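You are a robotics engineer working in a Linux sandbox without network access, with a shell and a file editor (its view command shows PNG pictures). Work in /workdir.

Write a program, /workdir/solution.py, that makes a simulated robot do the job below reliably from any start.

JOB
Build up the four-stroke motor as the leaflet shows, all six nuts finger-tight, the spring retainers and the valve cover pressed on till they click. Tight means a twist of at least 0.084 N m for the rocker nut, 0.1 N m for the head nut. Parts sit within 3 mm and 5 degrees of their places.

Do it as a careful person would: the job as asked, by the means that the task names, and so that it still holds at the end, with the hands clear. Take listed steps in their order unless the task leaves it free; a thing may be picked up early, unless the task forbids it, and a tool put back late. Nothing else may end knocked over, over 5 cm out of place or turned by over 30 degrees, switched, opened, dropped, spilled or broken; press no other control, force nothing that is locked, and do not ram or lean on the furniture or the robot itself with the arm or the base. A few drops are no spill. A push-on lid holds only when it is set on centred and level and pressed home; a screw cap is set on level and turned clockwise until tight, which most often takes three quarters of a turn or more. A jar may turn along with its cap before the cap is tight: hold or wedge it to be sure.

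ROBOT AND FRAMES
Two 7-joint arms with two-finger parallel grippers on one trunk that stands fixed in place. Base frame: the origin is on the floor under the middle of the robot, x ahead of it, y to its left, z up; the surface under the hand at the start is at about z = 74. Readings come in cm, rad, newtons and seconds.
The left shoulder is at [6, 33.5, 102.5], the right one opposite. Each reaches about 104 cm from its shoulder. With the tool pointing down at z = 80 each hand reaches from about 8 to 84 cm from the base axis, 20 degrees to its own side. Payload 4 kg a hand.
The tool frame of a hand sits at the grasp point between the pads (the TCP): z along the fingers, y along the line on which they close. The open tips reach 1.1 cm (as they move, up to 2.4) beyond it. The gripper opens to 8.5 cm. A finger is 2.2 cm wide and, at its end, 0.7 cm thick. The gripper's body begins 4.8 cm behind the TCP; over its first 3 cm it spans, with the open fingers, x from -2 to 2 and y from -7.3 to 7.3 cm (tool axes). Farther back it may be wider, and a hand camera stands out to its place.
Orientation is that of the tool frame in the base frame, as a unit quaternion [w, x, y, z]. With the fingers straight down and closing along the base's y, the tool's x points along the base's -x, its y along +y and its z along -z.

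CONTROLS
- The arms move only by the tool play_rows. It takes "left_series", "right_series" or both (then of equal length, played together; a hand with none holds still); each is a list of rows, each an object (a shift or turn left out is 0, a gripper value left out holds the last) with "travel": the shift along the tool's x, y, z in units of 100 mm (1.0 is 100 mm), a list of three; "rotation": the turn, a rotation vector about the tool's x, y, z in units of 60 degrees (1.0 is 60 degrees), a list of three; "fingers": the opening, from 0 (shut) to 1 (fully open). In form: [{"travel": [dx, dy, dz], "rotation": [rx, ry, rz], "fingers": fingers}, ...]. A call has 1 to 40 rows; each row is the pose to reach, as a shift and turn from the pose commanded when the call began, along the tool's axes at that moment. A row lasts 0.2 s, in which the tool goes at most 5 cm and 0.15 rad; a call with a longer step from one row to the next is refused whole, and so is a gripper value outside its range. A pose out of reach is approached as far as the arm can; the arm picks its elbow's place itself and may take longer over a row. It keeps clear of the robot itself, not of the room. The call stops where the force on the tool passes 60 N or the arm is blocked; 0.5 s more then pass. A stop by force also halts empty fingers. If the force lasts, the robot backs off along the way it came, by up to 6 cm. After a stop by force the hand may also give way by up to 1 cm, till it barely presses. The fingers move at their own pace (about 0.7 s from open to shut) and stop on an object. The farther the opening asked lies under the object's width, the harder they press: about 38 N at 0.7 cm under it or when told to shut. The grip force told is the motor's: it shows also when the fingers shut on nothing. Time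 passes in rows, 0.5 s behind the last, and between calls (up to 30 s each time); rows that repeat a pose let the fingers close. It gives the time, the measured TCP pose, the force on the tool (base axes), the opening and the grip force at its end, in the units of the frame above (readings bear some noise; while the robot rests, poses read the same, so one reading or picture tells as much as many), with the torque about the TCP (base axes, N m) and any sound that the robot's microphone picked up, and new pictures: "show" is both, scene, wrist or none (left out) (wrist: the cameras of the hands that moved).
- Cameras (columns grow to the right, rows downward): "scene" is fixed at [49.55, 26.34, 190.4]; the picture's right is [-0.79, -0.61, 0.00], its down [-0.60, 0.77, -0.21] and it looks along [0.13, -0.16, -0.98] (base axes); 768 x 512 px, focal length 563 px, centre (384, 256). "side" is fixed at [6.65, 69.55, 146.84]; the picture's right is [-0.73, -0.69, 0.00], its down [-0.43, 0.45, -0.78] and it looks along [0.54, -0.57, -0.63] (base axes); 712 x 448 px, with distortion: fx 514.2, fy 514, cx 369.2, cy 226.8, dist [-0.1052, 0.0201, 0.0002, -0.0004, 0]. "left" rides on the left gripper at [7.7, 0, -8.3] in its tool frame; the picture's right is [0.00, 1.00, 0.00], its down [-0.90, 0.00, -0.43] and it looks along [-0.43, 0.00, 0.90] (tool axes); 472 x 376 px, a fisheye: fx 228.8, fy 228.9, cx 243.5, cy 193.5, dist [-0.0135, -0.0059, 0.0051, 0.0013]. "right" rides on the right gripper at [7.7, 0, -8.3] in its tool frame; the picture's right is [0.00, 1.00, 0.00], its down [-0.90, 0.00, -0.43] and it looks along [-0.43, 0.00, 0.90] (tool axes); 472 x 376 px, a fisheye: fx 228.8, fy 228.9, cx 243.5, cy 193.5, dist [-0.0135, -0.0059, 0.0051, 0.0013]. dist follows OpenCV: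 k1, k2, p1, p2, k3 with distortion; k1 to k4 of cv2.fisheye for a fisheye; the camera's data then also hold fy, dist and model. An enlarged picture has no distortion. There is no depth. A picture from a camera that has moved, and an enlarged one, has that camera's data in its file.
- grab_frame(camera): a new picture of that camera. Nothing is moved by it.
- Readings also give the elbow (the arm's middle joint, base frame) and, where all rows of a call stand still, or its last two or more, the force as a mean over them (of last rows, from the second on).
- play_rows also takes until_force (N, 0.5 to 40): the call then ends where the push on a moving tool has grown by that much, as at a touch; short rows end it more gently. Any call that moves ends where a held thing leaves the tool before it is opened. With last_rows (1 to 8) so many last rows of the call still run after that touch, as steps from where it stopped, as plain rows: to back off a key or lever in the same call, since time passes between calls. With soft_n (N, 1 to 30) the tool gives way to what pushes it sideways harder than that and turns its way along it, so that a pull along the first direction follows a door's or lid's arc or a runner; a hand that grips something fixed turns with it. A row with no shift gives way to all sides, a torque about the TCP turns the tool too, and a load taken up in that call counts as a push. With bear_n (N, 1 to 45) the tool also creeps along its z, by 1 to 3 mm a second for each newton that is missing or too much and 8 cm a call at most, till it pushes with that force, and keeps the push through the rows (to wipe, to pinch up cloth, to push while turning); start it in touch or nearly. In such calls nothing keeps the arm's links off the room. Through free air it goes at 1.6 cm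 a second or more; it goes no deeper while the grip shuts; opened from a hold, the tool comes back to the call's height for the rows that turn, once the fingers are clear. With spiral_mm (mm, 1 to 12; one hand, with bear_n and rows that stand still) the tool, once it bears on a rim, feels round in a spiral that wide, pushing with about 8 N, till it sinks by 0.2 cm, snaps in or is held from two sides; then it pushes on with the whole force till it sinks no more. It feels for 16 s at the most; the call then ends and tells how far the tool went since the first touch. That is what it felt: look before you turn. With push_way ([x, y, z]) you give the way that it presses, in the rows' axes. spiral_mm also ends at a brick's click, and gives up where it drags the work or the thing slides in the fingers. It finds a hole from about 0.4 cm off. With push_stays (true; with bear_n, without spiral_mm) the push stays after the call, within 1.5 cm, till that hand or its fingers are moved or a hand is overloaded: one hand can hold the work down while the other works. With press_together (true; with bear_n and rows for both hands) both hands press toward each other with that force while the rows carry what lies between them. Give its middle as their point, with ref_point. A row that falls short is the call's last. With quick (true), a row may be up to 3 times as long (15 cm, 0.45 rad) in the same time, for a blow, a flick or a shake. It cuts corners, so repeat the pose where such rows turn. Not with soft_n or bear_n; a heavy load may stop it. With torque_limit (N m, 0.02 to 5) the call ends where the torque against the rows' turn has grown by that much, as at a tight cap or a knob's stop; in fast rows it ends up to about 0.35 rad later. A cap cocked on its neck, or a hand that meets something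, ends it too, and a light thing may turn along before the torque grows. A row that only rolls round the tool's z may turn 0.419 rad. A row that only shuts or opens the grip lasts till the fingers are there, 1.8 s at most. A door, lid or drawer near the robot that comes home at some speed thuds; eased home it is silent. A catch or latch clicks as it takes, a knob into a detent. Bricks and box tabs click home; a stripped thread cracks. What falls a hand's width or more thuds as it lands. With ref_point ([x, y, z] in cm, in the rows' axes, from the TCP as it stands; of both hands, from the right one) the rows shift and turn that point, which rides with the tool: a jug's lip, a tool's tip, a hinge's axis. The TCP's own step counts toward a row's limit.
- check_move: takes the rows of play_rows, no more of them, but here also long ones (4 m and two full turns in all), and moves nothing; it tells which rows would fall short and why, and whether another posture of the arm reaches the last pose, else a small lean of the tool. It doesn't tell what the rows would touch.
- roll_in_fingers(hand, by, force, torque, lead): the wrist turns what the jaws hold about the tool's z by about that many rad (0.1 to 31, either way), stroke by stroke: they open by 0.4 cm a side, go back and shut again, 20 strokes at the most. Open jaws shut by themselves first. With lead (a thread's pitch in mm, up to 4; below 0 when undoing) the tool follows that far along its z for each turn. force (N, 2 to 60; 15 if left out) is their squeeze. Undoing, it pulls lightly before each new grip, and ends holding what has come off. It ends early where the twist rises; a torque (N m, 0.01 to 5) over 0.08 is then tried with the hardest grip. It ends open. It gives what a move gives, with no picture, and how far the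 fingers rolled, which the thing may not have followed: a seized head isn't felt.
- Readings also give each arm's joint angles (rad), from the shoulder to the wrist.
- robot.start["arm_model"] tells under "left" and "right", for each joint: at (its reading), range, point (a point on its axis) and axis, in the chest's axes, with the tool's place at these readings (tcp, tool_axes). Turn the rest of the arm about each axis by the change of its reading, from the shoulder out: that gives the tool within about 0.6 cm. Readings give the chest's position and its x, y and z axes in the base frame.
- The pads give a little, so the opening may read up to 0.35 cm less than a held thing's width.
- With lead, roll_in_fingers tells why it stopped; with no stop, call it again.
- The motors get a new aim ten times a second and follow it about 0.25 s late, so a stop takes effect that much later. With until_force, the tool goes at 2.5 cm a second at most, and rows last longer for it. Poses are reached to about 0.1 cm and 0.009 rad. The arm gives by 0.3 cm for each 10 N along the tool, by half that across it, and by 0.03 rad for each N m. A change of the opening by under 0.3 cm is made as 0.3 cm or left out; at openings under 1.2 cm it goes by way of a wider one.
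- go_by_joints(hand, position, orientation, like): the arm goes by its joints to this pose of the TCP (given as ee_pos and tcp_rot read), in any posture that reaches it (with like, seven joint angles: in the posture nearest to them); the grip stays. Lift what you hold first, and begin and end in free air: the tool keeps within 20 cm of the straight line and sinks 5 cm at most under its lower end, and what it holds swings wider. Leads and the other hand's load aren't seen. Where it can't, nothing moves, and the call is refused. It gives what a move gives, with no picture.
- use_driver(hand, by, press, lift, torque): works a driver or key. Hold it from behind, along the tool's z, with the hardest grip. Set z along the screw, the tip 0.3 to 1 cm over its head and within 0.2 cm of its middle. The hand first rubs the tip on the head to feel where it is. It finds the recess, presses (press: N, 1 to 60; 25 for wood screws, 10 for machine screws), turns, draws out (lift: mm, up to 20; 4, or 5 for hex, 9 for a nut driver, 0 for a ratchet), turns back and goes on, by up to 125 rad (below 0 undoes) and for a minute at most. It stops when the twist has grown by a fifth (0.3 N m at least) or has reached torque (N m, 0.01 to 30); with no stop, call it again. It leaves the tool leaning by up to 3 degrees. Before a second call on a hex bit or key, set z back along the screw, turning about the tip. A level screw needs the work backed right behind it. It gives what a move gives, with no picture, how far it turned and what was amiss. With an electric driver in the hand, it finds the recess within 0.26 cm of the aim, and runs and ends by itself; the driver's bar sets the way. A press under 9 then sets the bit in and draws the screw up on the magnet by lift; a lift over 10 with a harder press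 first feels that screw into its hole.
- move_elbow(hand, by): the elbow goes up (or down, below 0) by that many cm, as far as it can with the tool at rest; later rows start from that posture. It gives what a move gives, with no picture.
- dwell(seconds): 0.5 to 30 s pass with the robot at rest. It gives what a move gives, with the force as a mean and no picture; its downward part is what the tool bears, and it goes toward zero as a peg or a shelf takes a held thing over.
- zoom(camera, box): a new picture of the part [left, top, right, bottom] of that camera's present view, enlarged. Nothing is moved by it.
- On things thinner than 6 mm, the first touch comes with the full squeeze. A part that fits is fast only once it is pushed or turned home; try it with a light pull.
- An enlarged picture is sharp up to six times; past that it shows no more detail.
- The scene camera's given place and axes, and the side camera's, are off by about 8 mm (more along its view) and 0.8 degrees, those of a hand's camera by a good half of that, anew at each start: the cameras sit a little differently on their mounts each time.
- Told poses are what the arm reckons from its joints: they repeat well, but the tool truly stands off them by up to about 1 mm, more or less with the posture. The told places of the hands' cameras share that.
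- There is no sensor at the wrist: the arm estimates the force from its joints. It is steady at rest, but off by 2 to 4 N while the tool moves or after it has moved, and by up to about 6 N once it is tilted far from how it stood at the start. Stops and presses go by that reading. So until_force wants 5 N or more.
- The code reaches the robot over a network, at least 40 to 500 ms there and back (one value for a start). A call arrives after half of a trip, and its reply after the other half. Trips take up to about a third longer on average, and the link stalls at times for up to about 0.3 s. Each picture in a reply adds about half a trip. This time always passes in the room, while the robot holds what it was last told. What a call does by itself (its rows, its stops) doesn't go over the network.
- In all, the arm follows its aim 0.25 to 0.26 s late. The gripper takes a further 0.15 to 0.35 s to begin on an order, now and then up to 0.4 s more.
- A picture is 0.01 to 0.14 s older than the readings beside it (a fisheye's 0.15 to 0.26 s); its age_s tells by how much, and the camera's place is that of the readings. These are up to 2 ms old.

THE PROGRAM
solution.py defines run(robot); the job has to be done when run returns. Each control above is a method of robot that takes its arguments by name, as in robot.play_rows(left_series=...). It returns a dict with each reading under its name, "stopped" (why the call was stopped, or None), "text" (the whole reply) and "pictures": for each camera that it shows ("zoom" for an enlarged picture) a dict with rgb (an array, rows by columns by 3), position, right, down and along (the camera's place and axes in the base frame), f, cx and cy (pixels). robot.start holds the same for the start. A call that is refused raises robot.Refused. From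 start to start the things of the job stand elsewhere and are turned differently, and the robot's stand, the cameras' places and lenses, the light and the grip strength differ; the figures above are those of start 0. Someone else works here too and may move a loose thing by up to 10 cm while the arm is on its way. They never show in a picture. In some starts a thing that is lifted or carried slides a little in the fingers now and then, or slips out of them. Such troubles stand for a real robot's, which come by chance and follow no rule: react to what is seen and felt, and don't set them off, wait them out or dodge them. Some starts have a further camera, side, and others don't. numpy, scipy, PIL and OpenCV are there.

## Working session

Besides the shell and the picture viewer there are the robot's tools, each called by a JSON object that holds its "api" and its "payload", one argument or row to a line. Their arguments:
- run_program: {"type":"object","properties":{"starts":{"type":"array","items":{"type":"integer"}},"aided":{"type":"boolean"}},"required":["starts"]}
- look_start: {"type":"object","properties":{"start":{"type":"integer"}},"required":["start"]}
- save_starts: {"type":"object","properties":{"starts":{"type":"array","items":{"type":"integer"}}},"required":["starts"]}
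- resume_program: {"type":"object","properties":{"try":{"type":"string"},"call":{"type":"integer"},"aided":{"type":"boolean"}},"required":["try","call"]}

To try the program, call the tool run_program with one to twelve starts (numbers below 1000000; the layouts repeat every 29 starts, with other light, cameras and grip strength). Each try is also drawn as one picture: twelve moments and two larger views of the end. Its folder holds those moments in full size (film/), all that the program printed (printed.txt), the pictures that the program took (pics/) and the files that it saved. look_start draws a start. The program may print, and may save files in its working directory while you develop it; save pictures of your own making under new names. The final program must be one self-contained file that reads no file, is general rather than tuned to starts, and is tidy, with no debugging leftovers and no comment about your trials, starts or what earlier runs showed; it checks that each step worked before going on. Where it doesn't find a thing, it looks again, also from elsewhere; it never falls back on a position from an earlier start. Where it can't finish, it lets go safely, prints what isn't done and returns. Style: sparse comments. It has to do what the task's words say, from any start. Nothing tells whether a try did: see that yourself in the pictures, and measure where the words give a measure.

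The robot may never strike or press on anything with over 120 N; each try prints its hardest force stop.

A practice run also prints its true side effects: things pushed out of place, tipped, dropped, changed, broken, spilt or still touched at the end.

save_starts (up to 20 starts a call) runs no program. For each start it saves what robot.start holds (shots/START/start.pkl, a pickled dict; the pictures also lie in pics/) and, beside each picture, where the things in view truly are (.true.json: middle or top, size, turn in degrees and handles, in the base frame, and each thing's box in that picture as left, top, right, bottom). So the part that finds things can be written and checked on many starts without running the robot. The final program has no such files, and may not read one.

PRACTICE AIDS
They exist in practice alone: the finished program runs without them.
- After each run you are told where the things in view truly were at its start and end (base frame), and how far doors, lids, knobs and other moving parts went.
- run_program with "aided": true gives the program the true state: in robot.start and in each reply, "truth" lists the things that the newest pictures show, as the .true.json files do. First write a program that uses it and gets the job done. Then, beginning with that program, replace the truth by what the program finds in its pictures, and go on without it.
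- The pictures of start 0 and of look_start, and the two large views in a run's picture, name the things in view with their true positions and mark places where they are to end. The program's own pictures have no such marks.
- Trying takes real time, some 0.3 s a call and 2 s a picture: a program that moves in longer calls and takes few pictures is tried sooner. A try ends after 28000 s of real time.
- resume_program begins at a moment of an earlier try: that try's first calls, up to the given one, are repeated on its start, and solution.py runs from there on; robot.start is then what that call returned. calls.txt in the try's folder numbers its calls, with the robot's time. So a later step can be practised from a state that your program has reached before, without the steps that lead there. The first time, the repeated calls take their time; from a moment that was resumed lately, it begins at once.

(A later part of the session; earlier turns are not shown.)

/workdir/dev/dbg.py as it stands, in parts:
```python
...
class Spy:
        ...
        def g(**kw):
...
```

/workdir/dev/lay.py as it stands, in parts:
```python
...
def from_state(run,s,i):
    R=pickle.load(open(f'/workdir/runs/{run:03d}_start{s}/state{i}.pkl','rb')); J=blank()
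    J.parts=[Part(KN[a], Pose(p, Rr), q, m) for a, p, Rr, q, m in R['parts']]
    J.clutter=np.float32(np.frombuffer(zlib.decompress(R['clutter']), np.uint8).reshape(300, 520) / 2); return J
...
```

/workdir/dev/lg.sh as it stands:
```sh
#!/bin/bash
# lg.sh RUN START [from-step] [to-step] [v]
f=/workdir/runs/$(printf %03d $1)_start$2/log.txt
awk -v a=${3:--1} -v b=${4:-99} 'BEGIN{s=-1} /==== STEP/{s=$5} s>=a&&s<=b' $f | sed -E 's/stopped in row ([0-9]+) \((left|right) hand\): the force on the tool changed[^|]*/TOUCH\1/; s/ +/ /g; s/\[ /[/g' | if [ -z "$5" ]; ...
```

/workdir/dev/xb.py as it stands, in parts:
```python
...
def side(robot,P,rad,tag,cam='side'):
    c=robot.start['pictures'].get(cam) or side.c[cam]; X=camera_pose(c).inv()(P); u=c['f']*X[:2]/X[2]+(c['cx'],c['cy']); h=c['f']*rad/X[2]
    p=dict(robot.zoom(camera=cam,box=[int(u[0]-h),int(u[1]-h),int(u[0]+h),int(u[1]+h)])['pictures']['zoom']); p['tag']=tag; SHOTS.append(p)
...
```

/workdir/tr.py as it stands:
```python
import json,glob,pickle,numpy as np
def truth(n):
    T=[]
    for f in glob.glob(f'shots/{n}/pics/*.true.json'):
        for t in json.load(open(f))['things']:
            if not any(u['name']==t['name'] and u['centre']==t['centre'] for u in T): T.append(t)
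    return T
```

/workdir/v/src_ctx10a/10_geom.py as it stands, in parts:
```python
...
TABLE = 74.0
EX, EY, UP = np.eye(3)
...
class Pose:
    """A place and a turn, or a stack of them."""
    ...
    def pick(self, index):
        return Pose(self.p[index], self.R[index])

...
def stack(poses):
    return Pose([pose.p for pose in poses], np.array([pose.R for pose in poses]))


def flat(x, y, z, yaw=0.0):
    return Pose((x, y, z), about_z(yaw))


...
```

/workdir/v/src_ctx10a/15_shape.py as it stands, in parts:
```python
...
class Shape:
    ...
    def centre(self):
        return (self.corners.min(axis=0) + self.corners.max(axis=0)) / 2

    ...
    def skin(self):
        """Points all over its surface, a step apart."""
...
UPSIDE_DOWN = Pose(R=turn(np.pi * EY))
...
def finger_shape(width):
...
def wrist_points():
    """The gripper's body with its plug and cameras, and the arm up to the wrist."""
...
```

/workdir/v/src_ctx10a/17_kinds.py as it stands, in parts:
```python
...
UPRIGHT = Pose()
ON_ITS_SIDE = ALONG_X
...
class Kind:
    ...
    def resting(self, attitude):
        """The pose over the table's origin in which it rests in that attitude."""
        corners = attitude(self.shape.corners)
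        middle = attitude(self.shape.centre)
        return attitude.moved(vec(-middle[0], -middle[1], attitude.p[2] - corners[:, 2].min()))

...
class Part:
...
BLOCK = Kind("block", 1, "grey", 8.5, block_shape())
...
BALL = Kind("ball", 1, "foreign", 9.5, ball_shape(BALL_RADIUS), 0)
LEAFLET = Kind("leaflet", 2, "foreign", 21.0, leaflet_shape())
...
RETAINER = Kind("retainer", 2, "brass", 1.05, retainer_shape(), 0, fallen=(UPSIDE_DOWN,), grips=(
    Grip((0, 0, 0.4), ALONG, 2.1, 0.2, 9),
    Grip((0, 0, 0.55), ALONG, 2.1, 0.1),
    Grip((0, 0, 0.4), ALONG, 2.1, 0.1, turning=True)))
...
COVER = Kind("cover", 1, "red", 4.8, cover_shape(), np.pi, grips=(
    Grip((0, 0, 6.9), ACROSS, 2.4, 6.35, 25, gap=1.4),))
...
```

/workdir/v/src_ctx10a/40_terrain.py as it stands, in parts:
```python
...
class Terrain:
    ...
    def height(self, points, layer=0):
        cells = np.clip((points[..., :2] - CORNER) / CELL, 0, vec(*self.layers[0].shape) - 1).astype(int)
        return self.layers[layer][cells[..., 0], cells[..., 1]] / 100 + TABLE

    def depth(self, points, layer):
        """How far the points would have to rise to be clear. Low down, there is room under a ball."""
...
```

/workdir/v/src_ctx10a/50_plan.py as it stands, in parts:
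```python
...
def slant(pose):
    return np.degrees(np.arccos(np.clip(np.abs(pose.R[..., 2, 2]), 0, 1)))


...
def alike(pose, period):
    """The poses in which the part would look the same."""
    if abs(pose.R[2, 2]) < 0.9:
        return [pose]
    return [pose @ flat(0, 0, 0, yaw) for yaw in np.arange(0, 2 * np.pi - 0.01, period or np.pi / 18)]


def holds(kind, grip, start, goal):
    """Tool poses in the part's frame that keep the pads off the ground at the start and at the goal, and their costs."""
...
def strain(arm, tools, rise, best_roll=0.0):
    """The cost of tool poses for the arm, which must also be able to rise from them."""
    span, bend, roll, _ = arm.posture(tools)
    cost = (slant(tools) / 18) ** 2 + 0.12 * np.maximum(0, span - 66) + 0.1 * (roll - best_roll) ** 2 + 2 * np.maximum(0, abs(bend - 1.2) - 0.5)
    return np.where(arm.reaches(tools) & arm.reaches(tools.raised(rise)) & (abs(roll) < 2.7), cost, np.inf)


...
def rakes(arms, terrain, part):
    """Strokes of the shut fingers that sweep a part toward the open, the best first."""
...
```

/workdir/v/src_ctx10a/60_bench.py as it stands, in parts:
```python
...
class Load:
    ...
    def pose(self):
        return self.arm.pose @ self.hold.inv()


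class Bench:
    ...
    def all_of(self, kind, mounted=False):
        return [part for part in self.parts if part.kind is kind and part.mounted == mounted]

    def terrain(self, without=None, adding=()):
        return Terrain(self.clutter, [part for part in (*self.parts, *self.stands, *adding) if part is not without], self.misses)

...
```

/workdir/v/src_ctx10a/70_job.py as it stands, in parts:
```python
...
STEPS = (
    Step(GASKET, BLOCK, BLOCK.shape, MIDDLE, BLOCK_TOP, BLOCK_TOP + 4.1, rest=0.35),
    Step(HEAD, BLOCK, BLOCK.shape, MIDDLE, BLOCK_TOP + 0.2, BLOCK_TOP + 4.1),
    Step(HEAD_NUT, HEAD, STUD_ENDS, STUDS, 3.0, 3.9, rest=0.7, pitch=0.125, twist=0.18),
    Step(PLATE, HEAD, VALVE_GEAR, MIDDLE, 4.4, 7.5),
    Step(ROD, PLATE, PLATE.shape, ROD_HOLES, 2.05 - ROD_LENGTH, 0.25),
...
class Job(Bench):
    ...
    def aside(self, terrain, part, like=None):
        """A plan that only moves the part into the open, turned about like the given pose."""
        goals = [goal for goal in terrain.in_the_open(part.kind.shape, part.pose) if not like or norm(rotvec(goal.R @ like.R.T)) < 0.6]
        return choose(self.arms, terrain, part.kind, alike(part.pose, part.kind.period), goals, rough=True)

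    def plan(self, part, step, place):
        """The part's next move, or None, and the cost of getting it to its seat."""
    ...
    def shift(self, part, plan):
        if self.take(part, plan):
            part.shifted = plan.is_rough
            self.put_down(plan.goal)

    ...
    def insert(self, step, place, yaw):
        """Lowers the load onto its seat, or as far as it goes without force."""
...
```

```bash
cd /workdir && sed -n 120,235p src/15_shape.py; cat > dev/fl.py <<'E'
from lay import *
J=from_state(34,60,17); J.parts=[p for p in J.parts if p.kind is not COVER]
for step in STEPS[2:]:
    k=step.kind
    for att,name in ((UPSIDE_DOWN,'down'),(ON_ITS_SIDE,'side')):
        if not any(np.allclose(att.R,a.R) for a in (*k.fallen,k.laid_out)): continue
        part=Part(k,flat(46,-6,TABLE,0.4)@k.resting(att),0.8); J.parts.append(part); t=time.time()
        p,c=J.plan(part,step,step.places[0]); J.parts.remove(part)
        goal=Pose(TABLE*UP)@k.resting(ON_ITS_SIDE if name=='down' else UPRIGHT)
        print(k.name,name,[len(list(holds(k,g,part.pose,goal))) for g in k.grips if g.turning], p and (round(c,1),p.is_rough,round(slant(p.start@p.grasp)),round(slant(p.goal@p.hold))),'%.1fs'%(time.time()-t))
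E
python dev/fl.py
```

```text
            sight, c = unit(eye - centre), r / norm(eye - centre)
            spokes = level(ring(1, max(32, int(6.3 * r / self.step))), 0) @ tipping(UP, sight).T
            edges.append(np.stack([centre + r * (c * sight + np.sqrt(1 - c * c) * spokes), np.cross(sight, spokes)], axis=1))
        edges = np.concatenate(edges)
        edges = edges[np.linspace(0, len(edges) - 1, min(len(edges), most)).astype(int)]
        edges = edges[~self.hides(edges[:, 0], eye)]
        return edges[:, 0], edges[:, 1]


ALONG_X = Pose(R=turn(np.pi / 2 * EY))
ALONG_Y = Pose(R=turn(-np.pi / 2 * EX))
UPSIDE_DOWN = Pose(R=turn(np.pi * EY))

# The motor's frame lies on the table under the block: x along its long side, y toward the push rods.
BLOCK_TOP, DECK = 9.2, 12.4
STUDS, ROD_HOLES = pairs(5.2, 3.8, -3.8), pairs(1.9, 2.6)
ROCKER_STUDS, VALVES = pairs(1.9, 0.0), pairs(1.9, -2.6)
HEXAGON = ring(0.75, 6)
ROD_LENGTH, BALL_RADIUS = 11.1, 9.6


def block_shape():
    shape = Shape(0.3).prism(oblong(-9.5, 9.5, -6.6, 6.6, 0.8), 0, 0.7)
    top = oblong(-6.4, 6.4, -5.2, 5.2, 1.0)
    shape.trace(level(top, BLOCK_TOP)).solid(level(top, 0.7), level(top, BLOCK_TOP))
    shape.hole(0, -1.3, 2.6, BLOCK_TOP)
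    for x, y in ROD_HOLES:
        shape.hole(x, y, 0.46, BLOCK_TOP)
    for x, y in STUDS:
        shape.peg(x, y, 0.39, BLOCK_TOP, BLOCK_TOP + 3.0).peg(x, y, 0.37, BLOCK_TOP + 3.0, BLOCK_TOP + 4.0)
    for x, y in pairs(8.0, 5.0, -5.0):
        shape.solid(*(level(ring(0.8, 8, x, y), z) for z in (0.7, 1.4)))
    return shape.add(Shape(0.3).peg(0, 0, 1.9, 6.0, 6.7).peg(0, 0, 0.7, 6.7, 8.7), ALONG_X.raised(2.95))


def gasket_shape():
    shape = Shape(0.25).prism(oblong(-6.3, 6.3, -5.1, 5.1, 1.0), 0, 0.2)
    shape.hole(0, -1.3, 2.7, 0.2).hole(0, -1.3, 3.0, 0.2)
    for (x, y), r in zip(STUDS + ROD_HOLES, [0.47] * 4 + [0.6] * 2):
        shape.hole(x, y, r, 0.2)
    return shape


def valve_gear_shape(step):
    """The inner part of the head."""
    shape = Shape(step).solid(*(level(oblong(-6.4, 6.4, -5.2, 5.2, 1.0), z) for z in (0, 3.0)))
    shape.prism(oblong(-2.7, 2.7, -1.1, 1.7), 3.0, 4.25).trace(level(oblong(-2.55, 2.55, -0.95, 1.55), 4.4))
    shape.trace(level(oblong(-3.33, 3.33, -4.0, 4.0, 0.4), 3.47))
    for wall in ((3.2, 3.5, -4.1, 4.1), (-3.5, -3.2, -4.1, 4.1), (-3.4, 3.4, 3.85, 4.15), (-3.4, 3.4, -4.15, -3.85)):
        shape.solid(level(oblong(*wall), 3.0), level(oblong(*wall), 3.47))
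    for x, y in ROD_HOLES:
        shape.hole(x, y, 0.5, 3.0)
    for x, y in ROCKER_STUDS:
        shape.peg(x, y, 0.5, 4.4, 6.35).peg(x, y, 0.3, 6.35, 7.38).peg(x, y, 0.21, 7.38, 7.5)
    for x, y in VALVES:
        shape.peg(x, y, 0.6, 3.0, 3.7).peg(x, y, 0.3, 3.8, 6.35).peg(x, y, 0.21, 6.35, 6.45)
    return shape


def head_shape():
    shape, top = valve_gear_shape(0.25), oblong(-6.4, 6.4, -5.2, 5.2, 1.0)
    shape.trace(level(top, 3.0)).trace(level(top, 0))
    for x, y in STUDS:
        shape.hole(x, y, 0.47, 3.0)
    plug = Shape(0.25).peg(0, 0, 0.8, -6.0, -5.2).peg(0, 0, 0.52, -7.8, -6.0).peg(0, 0, 0.2, -8.6, -7.8)
    ports = Shape(0.25).peg(0, 0, 1.0, 6.4, 7.0).peg(0, 0, 1.0, -7.0, -6.4)
    return shape.add(plug, ALONG_Y.raised(1.5)).add(ports, ALONG_X.moved(vec(0, -1.3, 1.5)))


def stud_ends_shape():
    """The block's studs where they stand out of the head."""
    shape = Shape(0.05)
    for x, y in STUDS:
        shape.hole(x, y, 0.47, 3.0).peg(x, y, 0.38, 3.0, 3.7).hole(x, y, 0.29, 3.9)
    return shape


def plate_shape():
    shape = Shape(0.15).prism(oblong(-2.8, 2.8, -0.9, 3.4, 0.4), 0, 0.25)
    for (x, y), r in zip(ROCKER_STUDS + ROD_HOLES, (0.58, 0.58, 0.41, 0.41)):
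        shape.hole(x, y, r, 0.25)
    return shape.prism(oblong(-0.65, 0.65, 0.6, 0.9), 0.25, 1.7)


def rod_shape():
    shape, ends = Shape(0.2), (0.3 * UP, (ROD_LENGTH - 0.3) * UP)
    shape.tubes, shape.balls = [(*ends, 0.3)], [(end, 0.3) for end in ends]
    return shape.solid(*(level(ring(0.3, 12), z) for z in (0.3, ROD_LENGTH - 0.3)), [0 * UP, ROD_LENGTH * UP])


def rocker_shape():
    shape = Shape(0.15).prism(oblong(-0.85, 0.85, -3.2, 3.2, 0.3), 0, 0.25).hole(0, 0, 0.35, 0, 0.25)
    side = [(0, -3.0), (-0.6, -3.0), (-1.2, -1.0), (-1.2, 1.0), (-0.6, 3.0), (0, 3.0)]
    return shape.add(Shape(0.15).prism(side, 0.65, 0.85).prism(side, -0.85, -0.65), ALONG_X)


def cover_shape():
    shape = Shape(0.2).prism(oblong(-3.8, 3.8, -4.5, 4.5, 0.75), 0, 6.13)
    return shape.prism(oblong(-1.2, 1.2, -2.8, 2.8, 0.35), 6.2, 7.3).trace(level(oblong(-0.9, 0.9, -2.5, 2.5), 7.6))


def ball_shape(r):
    shape = Shape(0.3)
    shape.balls = [(0 * UP, r)]
    rings = [level(ring(r * np.cos(a), 24), r * np.sin(a)) for a in (-1.4, -0.7, *np.linspace(0, 1.4, 10))]
    for pair in zip(rings, rings[1:]):
        shape.solid(*pair)
    return shape


def leaflet_shape():
    """A board that leans back by 30 degrees over its foot plate."""
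    shape = Shape(0.4).trace([(0, -21, 0.2), (0, 21, 0.2)], False)
    for y in (-21, 21):
        shape.trace([(14.85, y, 25.9), (0, y, 0.2), (18, y, 0.2)], False)
    for x in np.arange(0, 14.8, 0.99):
head nut down [0] None 0.1s
head nut side [0] None 0.1s
push rod side [0] None 0.0s
spring side [22] (np.float64(14.5), False, 35, 55) 0.3s
retainer down [0] None 0.1s
rocker down [0] None 0.1s
rocker side [0] None 0.1s
rocker nut down [0, 0] None 0.1s
rocker nut side [10, 0] (np.float64(17.3), True, 0, 0) 0.6s
```

```bash
cd /workdir && W=200 bash dev/lg.sh 34 72 1 1 | sed -E 's/d\(base\).*at \[/at [/' | grep -v "head q"; W=200 bash dev/lg.sh 34 72 5 5 | sed -E 's/d\(base\).*at \[/at [/' | cut -c1-170 | head -32;  W=200 bash dev/lg.sh 34 72 11 12 | sed -E 's/d\(base\).*at \[/at [/' | grep "RAKE\|TAKE\|STOCK\|TROUBLE\|locate"| head -16; grep "STOCK" runs/034_start72/log.txt | head -1 | cut -c1-700
cat > /tmp/t.py <<'E'
import sys; sys.path.insert(0,'/workdir/dev')
from lay import *
J=from_state(34,59,1); J.stands=[]
print([(p.kind.name,p.pose.p.round(1).tolist()) for p in J.parts if p.kind in (BALL,LEAFLET,BLOCK,RETAINER)])
r=[p for p in J.all_of(RETAINER) if p.centre[0]>70][0]; T=J.terrain(r)
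for y in (-1.4,-3.6):
  for att in (UPRIGHT,UPSIDE_DOWN):
    r.pose=flat(74.95,y,TABLE)@RETAINER.resting(att); t=time.time()
    p=J.aside(T,r); print(y,att.R[2,2],p and (p.risk,p.arm.side,slant(p.start@p.grasp)), [(s.arm.side[0],s.shift[:2].round(1).tolist(),round(slant(s.tool))) for s in itertools.islice(rakes(J.arms,T,r),6)],'%.1f'%(time.time()-t))
E
python /tmp/t.py
```

```text
[155 230s] ==== STEP 1 head (0, 0) real 418
[155 230s] TAKE rocker nut [71.25 18.26 74.65] q0.55 left SHIFT cost 6.3 risk 3.4 grip 2 slant 5 5 forced 30 roll -2.1 0.0
[158 240s] locate rocker nut q 0.77 at [70.57 18.4 74.65] TRUE blue valve spring [4.01 -0.3 0.55] y133.0 t0 [74.0, 76.4]
[163 252s] TROUBLE Trouble('the rocker nut slipped out') ['mount', 'clear_around_block', '<genexpr>', 'cleared', 'shift', 'put_down', 'travel', 'follow', 'play', 'note']
[163 252s] RECOVER
[194 290s] STOCK rocker nut(54,-3,74,-1)0.69 MISSING []
[194 290s] RAKE retainer [76.39 2.95 74.38] left [1.97 11.18 0. ] slant 20
[200 314s] locate retainer q 0.84 at [76.38 2.94 74. ] TRUE spring retainer [0.12 -0.04 0.02] y-53.0 t0 [74.0, 74.7]
[204 330s] LOSE_TRACK 
[230 362s] STOCK retainer(78,13,74,-1)0.83 MISSING []
[236 384s] sight block q 0.77 at [66.94 6.95 74. ] TRUE head gasket [0.06 0.06 2.7 ] y-90.0 t0 [83.2, 83.4]
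[236 384s] TAKE head [60.49 29.2 77.75] q0.76 left final cost 1.1 risk 0.0 grip 1 slant 0 0 forced 0 roll -0.1 -0.4
[252 416s] seat err [0.03 -0.02 -0.02]
[444 1113s] ==== STEP 5 head nut (5.2, -3.8) real 1653
[444 1113s] TAKE head nut [55.71 4.55 74.8 ] q0.64 left final cost 3.2 risk 0.0 grip 0 slant 4 4 forced 0 roll 2.6 -2.0
[447 1123s] locate head nut q 0.68 at [55.83 4.59 74. ] TRUE head nut [-0.03 -0.09 -0. ] y25.0 t0 [74.0, 75.6]
[455 1143s] sight head q 0.66 at [67.06 6.96 83.4 ] TRUE cylinder head [-0.06 0.04 -0.05] y-90.0 t0 [83.4, 90.9]
[456 1143s] gauge head nut q 0.68 at [63.31 1.68 88.37] TRUE head nut [-0.01 0.27 0.23] y-60.0 t0 [88.6, 90.2]
[460 1150s] bottom head nut q 0.66 at [63.21 1.76 87.11] TRUE head nut [-0.02 0.24 0.19] y-60.0 t4 [87.2, 89.0]
[460 1150s] seat err [-0.02 -0.02 0.01]
[463 1163s] STARTED None
[466 1174s] sight head q 0.65 at [67.08 6.94 83.4 ] TRUE cylinder head [-0.08 0.05 -0.05] y-90.0 t0 [83.4, 90.9]
[467 1174s] gauge head nut q 0.67 at [63.27 1.66 88.49] TRUE head nut [-0.07 0.23 0.21] y-60.0 t4 [88.6, 90.4]
[471 1181s] bottom head nut q 0.67 at [63.23 1.73 87.08] TRUE head nut [-0.03 0.27 0.22] y-60.0 t4 [87.2, 89.0]
[471 1181s] seat err [-0.02 -0.03 -0.02]
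[474 1194s] STARTED None
[477 1204s] sight head q 0.65 at [67.08 6.95 83.4 ] TRUE cylinder head [-0.08 0.05 -0.05] y-90.0 t0 [83.4, 90.9]
[478 1204s] gauge head nut q 0.66 at [63.28 1.7 88.51] TRUE head nut [-0.09 0.29 0.19] y-60.0 t4 [88.7, 90.4]
[482 1211s] bottom head nut q 0.66 at [63.31 1.73 87.05] TRUE head nut [-0.01 0.28 0.25] y-60.0 t4 [87.2, 89.0]
[482 1211s] seat err [0.06 -0.04 -0.05]
[485 1224s] STARTED None
[485 1224s] TROUBLE Trouble('the head nut does not take the thread') ['mount', 'put_on']
[485 1224s] RECOVER
[489 1230s] gauge head nut q 0.65 at [55.75 4.63 76.01] TRUE head nut [-0.19 -0.02 0.19] y25.0 t4 [76.1, 77.9]
[495 1240s] SURVEY 
[605 1364s] STOCK MISSING []
[605 1364s] TAKE head nut [55.83 4.59 74.8 ] q0.68 left final cost 3.4 risk 0.0 grip 0 slant 6 6 forced 0 roll 2.6 -2.0
[610 1384s] locate head nut q 0.69 at [55.75 4.63 74. ] TRUE head nut [-0.05 -0.03 -0. ] y25.0 t0 [74.0, 75.6]
[619 1406s] sight head q 0.67 at [67.07 6.96 83.4 ] TRUE cylinder head [-0.07 0.03 -0.05] y-90.0 t0 [83.4, 90.9]
[620 1406s] gauge head nut q 0.48 at [63.36 1.85 88.43] TRUE head nut [-0.06 0.05 0.07] y-60.0 t1 [88.5, 90.1]
[625 1414s] bottom head nut q 0.68 at [63.26 1.69 87.07] TRUE head nut [-0.06 0.1 0.03] y-60.0 t0 [87.1, 88.7]
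[625 1414s] seat err [0.01 -0.09 -0.02]
[629 1430s] STARTED 0.08952465548919113
[670 1595s] TIGHT True
[671 1595s] check head nut q 0.75 at [63.21 1.79 86.44] TRUE head nut [-0.01 0.01 -0.14] y-86.0 t0 [86.3, 87.9]
[805 1905s] TAKE retainer [85.41 -33.29 74.38] q0.86 right SHIFT cost 5.1 risk 1.0 grip 1 slant 20 20 forced 0 roll -0.3 1.9
[811 1922s] locate retainer q 0.79 at [85.39 -33.39 74. ] TRUE spring retainer [0.11 0.09 0.02] y11.0 t0 [74.0, 74.7]
[823 1946s] TAKE retainer [46. 2. 74.38] q0.79 left final cost 1.8 risk 0.0 grip 0 slant 0 0 forced 0 roll 0.0 -0.0
[828 1960s] locate retainer q 0.84 at [46.02 2.09 74. ] TRUE spring retainer [0.08 -0.09 0.02] y-29.0 t0 [74.0, 74.7]
[833 1970s] TROUBLE Trouble('the retainer slipped out') ['mount', 'put_on', 'insert', 'travel', 'follow', 'play', 'note']
[864 2007s] STOCK retainer(45,6,74,-1)0.81 MISSING []
[864 2007s] RAKE retainer [77.89 13.06 74.38] left [-5.67 9.83 0. ] slant 16
[869 2023s] locate retainer q 0.75 at [78.08 13.06 74.75] TRUE spring retainer [0.02 -0.06 0.03] y-47.0 t0 [74.0, 74.7]
[897 2063s] STOCK retainer(73,22,74,1)0.87 MISSING []
[897 2063s] TAKE retainer [72.87 22.14 74.38] q0.87 left final cost 2.7 risk 0.3 grip 0 slant 0 0 forced 0 roll -1.7 -0.0
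[900 2074s] locate retainer q 0.73 at [73.08 22.05 74. ] TRUE spring retainer [-0.08 0.05 0.02] y-56.0 t0 [74.0, 74.7]
[923 2115s] TAKE rocker nut [53.92 -3.22 74.95] q0.69 left SHIFT cost 4.2 risk 2.5 grip 1 slant 10 10 forced 0 roll 0.6 0.0
[926 2122s] locate rocker nut q 0.83 at [54.02 -3.16 75.89] TRUE rocker arm [1.48 -1.34 -0.35] y-77.0 t0 [74.0, 75.2]
[938 2145s] TAKE rocker [55.35 -4.42 74.6 ] q0.83 right SHIFT cost 0.6 risk 0.0 grip 0 slant 2 2 forced 0 roll 0.3 -0.1
[943 2159s] locate rocker q 0.84 at [55.42 -4.5 74. ] TRUE rocker arm [0.08 -0.01 0. ] y-77.0 t0 [74.0, 75.2]
[983 2216s] STOCK retainer(45,6,74,-1)0.70 MISSING []
[130 150s] STOCK block(67,7,74,1)0.82 head(60,29,74,1)0.76 gasket(75,29,74,1)0.92 cover(73,46,74,1)0.81 guide plate(51,50,74,1)0.81 peg stand(74,-40,74,1)0.76 rod holder(76,-31,74,1)0.68 push rod(76,-33,75,1)0.65 push rod(76,-29,75,1)0.65 spring(64,19,74,1)0.89 spring(75,18,74,1)0.86 retainer(85,-33,74,1)0.86 rocker(42,-16,74,1)0.86 rocker(55,-4,74,1)0.83 retainer(76,3,74,1)0.81 head nut(69,-7,74,1)0.69 head nut(45,-30,74,1)0.68 head nut(56,5,74,1)0.64 head nut(55,-20,74,1)0.59 rocker nut(70,-21,74,0)0.57 rocker nut(71,18,74,0)0.55 MISSING []
[('ball', [88.8, -25.5, 84.3]), ('leaflet', [82.9, 10.8, 74.0]), ('leaflet', [82.6, -70.8, 74.0]), ('block', [67.0, -3.0, 74.0]), ('retainer', [74.9, -1.4, 74.0]), ('retainer', [62.1, 7.6, 74.0])]
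-1.4 1.0 None [('r', [0.3, -3.3], 16), ('r', [-0.0, -3.4], 16)] 4.2
-1.4 -1.0 None [('r', [0.3, -3.3], 16), ('r', [-0.0, -3.4], 16)] 3.6
-3.6 1.0 (np.float64(6.0), 'right', np.float64(6.000000000000086)) [] 3.5
-3.6 -1.0 (np.float64(6.0), 'right', np.float64(4.999999999999919)) [] 3.3
```

```bash
cd /workdir && cat > /tmp/t.py <<'E'
import sys; sys.path.insert(0,'/workdir/dev')
from lay import *
def probe(J,r,tag):
    T=J.terrain(r); out=[]
    for grip in RETAINER.grips[1:2]:
        H=list(holds(RETAINER,grip,r.pose,r.pose)); B=stack(alike(r.pose,0))
        for arm in J.arms:
            for hold,c in H:
                tools=B@hold; ok=np.isfinite(strain(arm,tools,2.0))
                if not ok.any(): continue
                t=tools.pick(ok); w=wrist_points(); f=finger_shape(3.1).skin[::2]
                d=np.array([T.depth(t(w),0),T.depth(t(w),2),T.depth(t(f),0)]).T
                for i in range(len(d)):
                    if d[i,2]<0 or d[i,0]<0:
                        tt=t.pick(i); pw=tt(w); k=np.argmax(T.height(pw,2)-pw[:,2]); pf=tt(f); kf=np.argmax(T.height(pf,0)-pf[:,2])
                        out.append((max(d[i,1]+.3,d[i,2]+.04),arm.side[0],round(float(slant(tt))),round(np.degrees(tt.yaw)),hold.p.round(2).tolist(),d[i].round(2).tolist(),w[k].round(1).tolist(),f[kf].round(1).tolist()))
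    print(tag,len(out)); [print('  ',o[1:]) for o in sorted(out)[:6]]
J=from_state(34,59,1); r=[p for p in J.all_of(RETAINER) if p.centre[0]>70][0]
for xy in ((74.9,-1.4),(74.8,-3.5)):
    r.pose=flat(*xy,TABLE); probe(J,r,xy)
print(sorted({(round(float(slant(h))),*h.p.round(2).tolist()) for h,c in holds(RETAINER,RETAINER.grips[1],r.pose,r.pose) if h.R[1,1]>0 and h.R[0,2]>=0}))
E
python /tmp/t.py
```

```text
(74.9, -1.4) 12
   ('r', 8, 180, [-0.43, 0.0, 2.65], [-0.39, 0.16, -0.16], [2.0, -1.4, -6.7], [1.1, -2.2, 2.4])
   ('r', 8, 180, [0.43, 0.0, 2.65], [-0.39, 0.16, -0.16], [2.0, -1.4, -6.7], [1.1, -2.2, 2.4])
   ('r', 8, 0, [-0.43, 0.0, 2.65], [-1.08, 0.31, -0.16], [-2.0, -3.1, -6.6], [-1.1, -2.2, 2.4])
   ('r', 8, 0, [0.43, -0.0, 2.65], [-1.08, 0.31, -0.16], [-2.0, -3.1, -6.6], [-1.1, -2.2, 2.4])
   ('r', 9, 0, [-0.27, 0.0, 2.7], [0.51, 2.07, -0.18], [-2.0, -2.0, -4.8], [-1.9, 6.7, -7.1])
   ('r', 9, 0, [0.27, -0.0, 2.7], [0.51, 2.07, -0.18], [-2.0, -2.0, -4.8], [-1.9, 6.7, -7.1])
(74.8, -3.5) 6
   ('r', 6, 0, [-0.38, 0.0, 2.63], [-1.22, -0.04, -0.16], [-2.0, 0.7, -6.9], [-1.1, -2.2, 2.4])
   ('r', 6, 0, [0.38, -0.0, 2.63], [-1.22, -0.04, -0.16], [-2.0, 0.7, -6.9], [-1.1, -2.2, 2.4])
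   ('r', 8, 0, [-0.43, 0.0, 2.65], [-1.08, 0.8, -0.16], [-2.0, 1.1, -6.1], [-1.1, -2.2, 2.4])
   ('r', 8, 0, [0.43, -0.0, 2.65], [-1.08, 0.8, -0.16], [-2.0, 1.1, -6.1], [-1.1, -2.2, 2.4])
   ('r', 40, 100, [-0.76, 0.0, 2.7], [-0.34, 0.83, 9.26], [0.5, -3.4, -7.0], [-1.5, -5.0, -2.8])
   ('r', 40, 100, [0.76, 0.0, 2.7], [-0.34, 0.83, 9.26], [0.5, -3.4, -7.0], [-1.5, -5.0, -2.8])
[(0, -0.6, 0.0, 2.53), (0, -0.0, 0.0, 2.53), (0, 0.6, 0.0, 2.53), (2, -0.67, 0.0, 2.61), (2, -0.07, 0.0, 2.58), (2, 0.53, 0.0, 2.6), (4, -0.75, 0.0, 2.63), (4, 0.26, 0.0, 2.6), (4, 0.46, 0.0, 2.62), (6, -0.82, 0.0, 2.66), (6, 0.38, 0.0, 2.63), (8, -0.89, 0.0, 2.68), (8, 0.43, 0.0, 2.65), (9, 0.12, 0.0, 2.67), (9, 0.27, 0.0, 2.7), (12, 0.15, 0.0, 2.71), (16, 0.1, 0.0, 2.74), (20, -0.01, 0.0, 2.76), (25, -0.27, 0.0, 2.78), (30, -0.42, 0.0, 2.77), (35, -0.61, 0.0, 2.72), (40, -0.76, 0.0, 2.7), (45, -0.94, 0.0, 2.62), (50, -1.12, 0.0, 2.53)]
```

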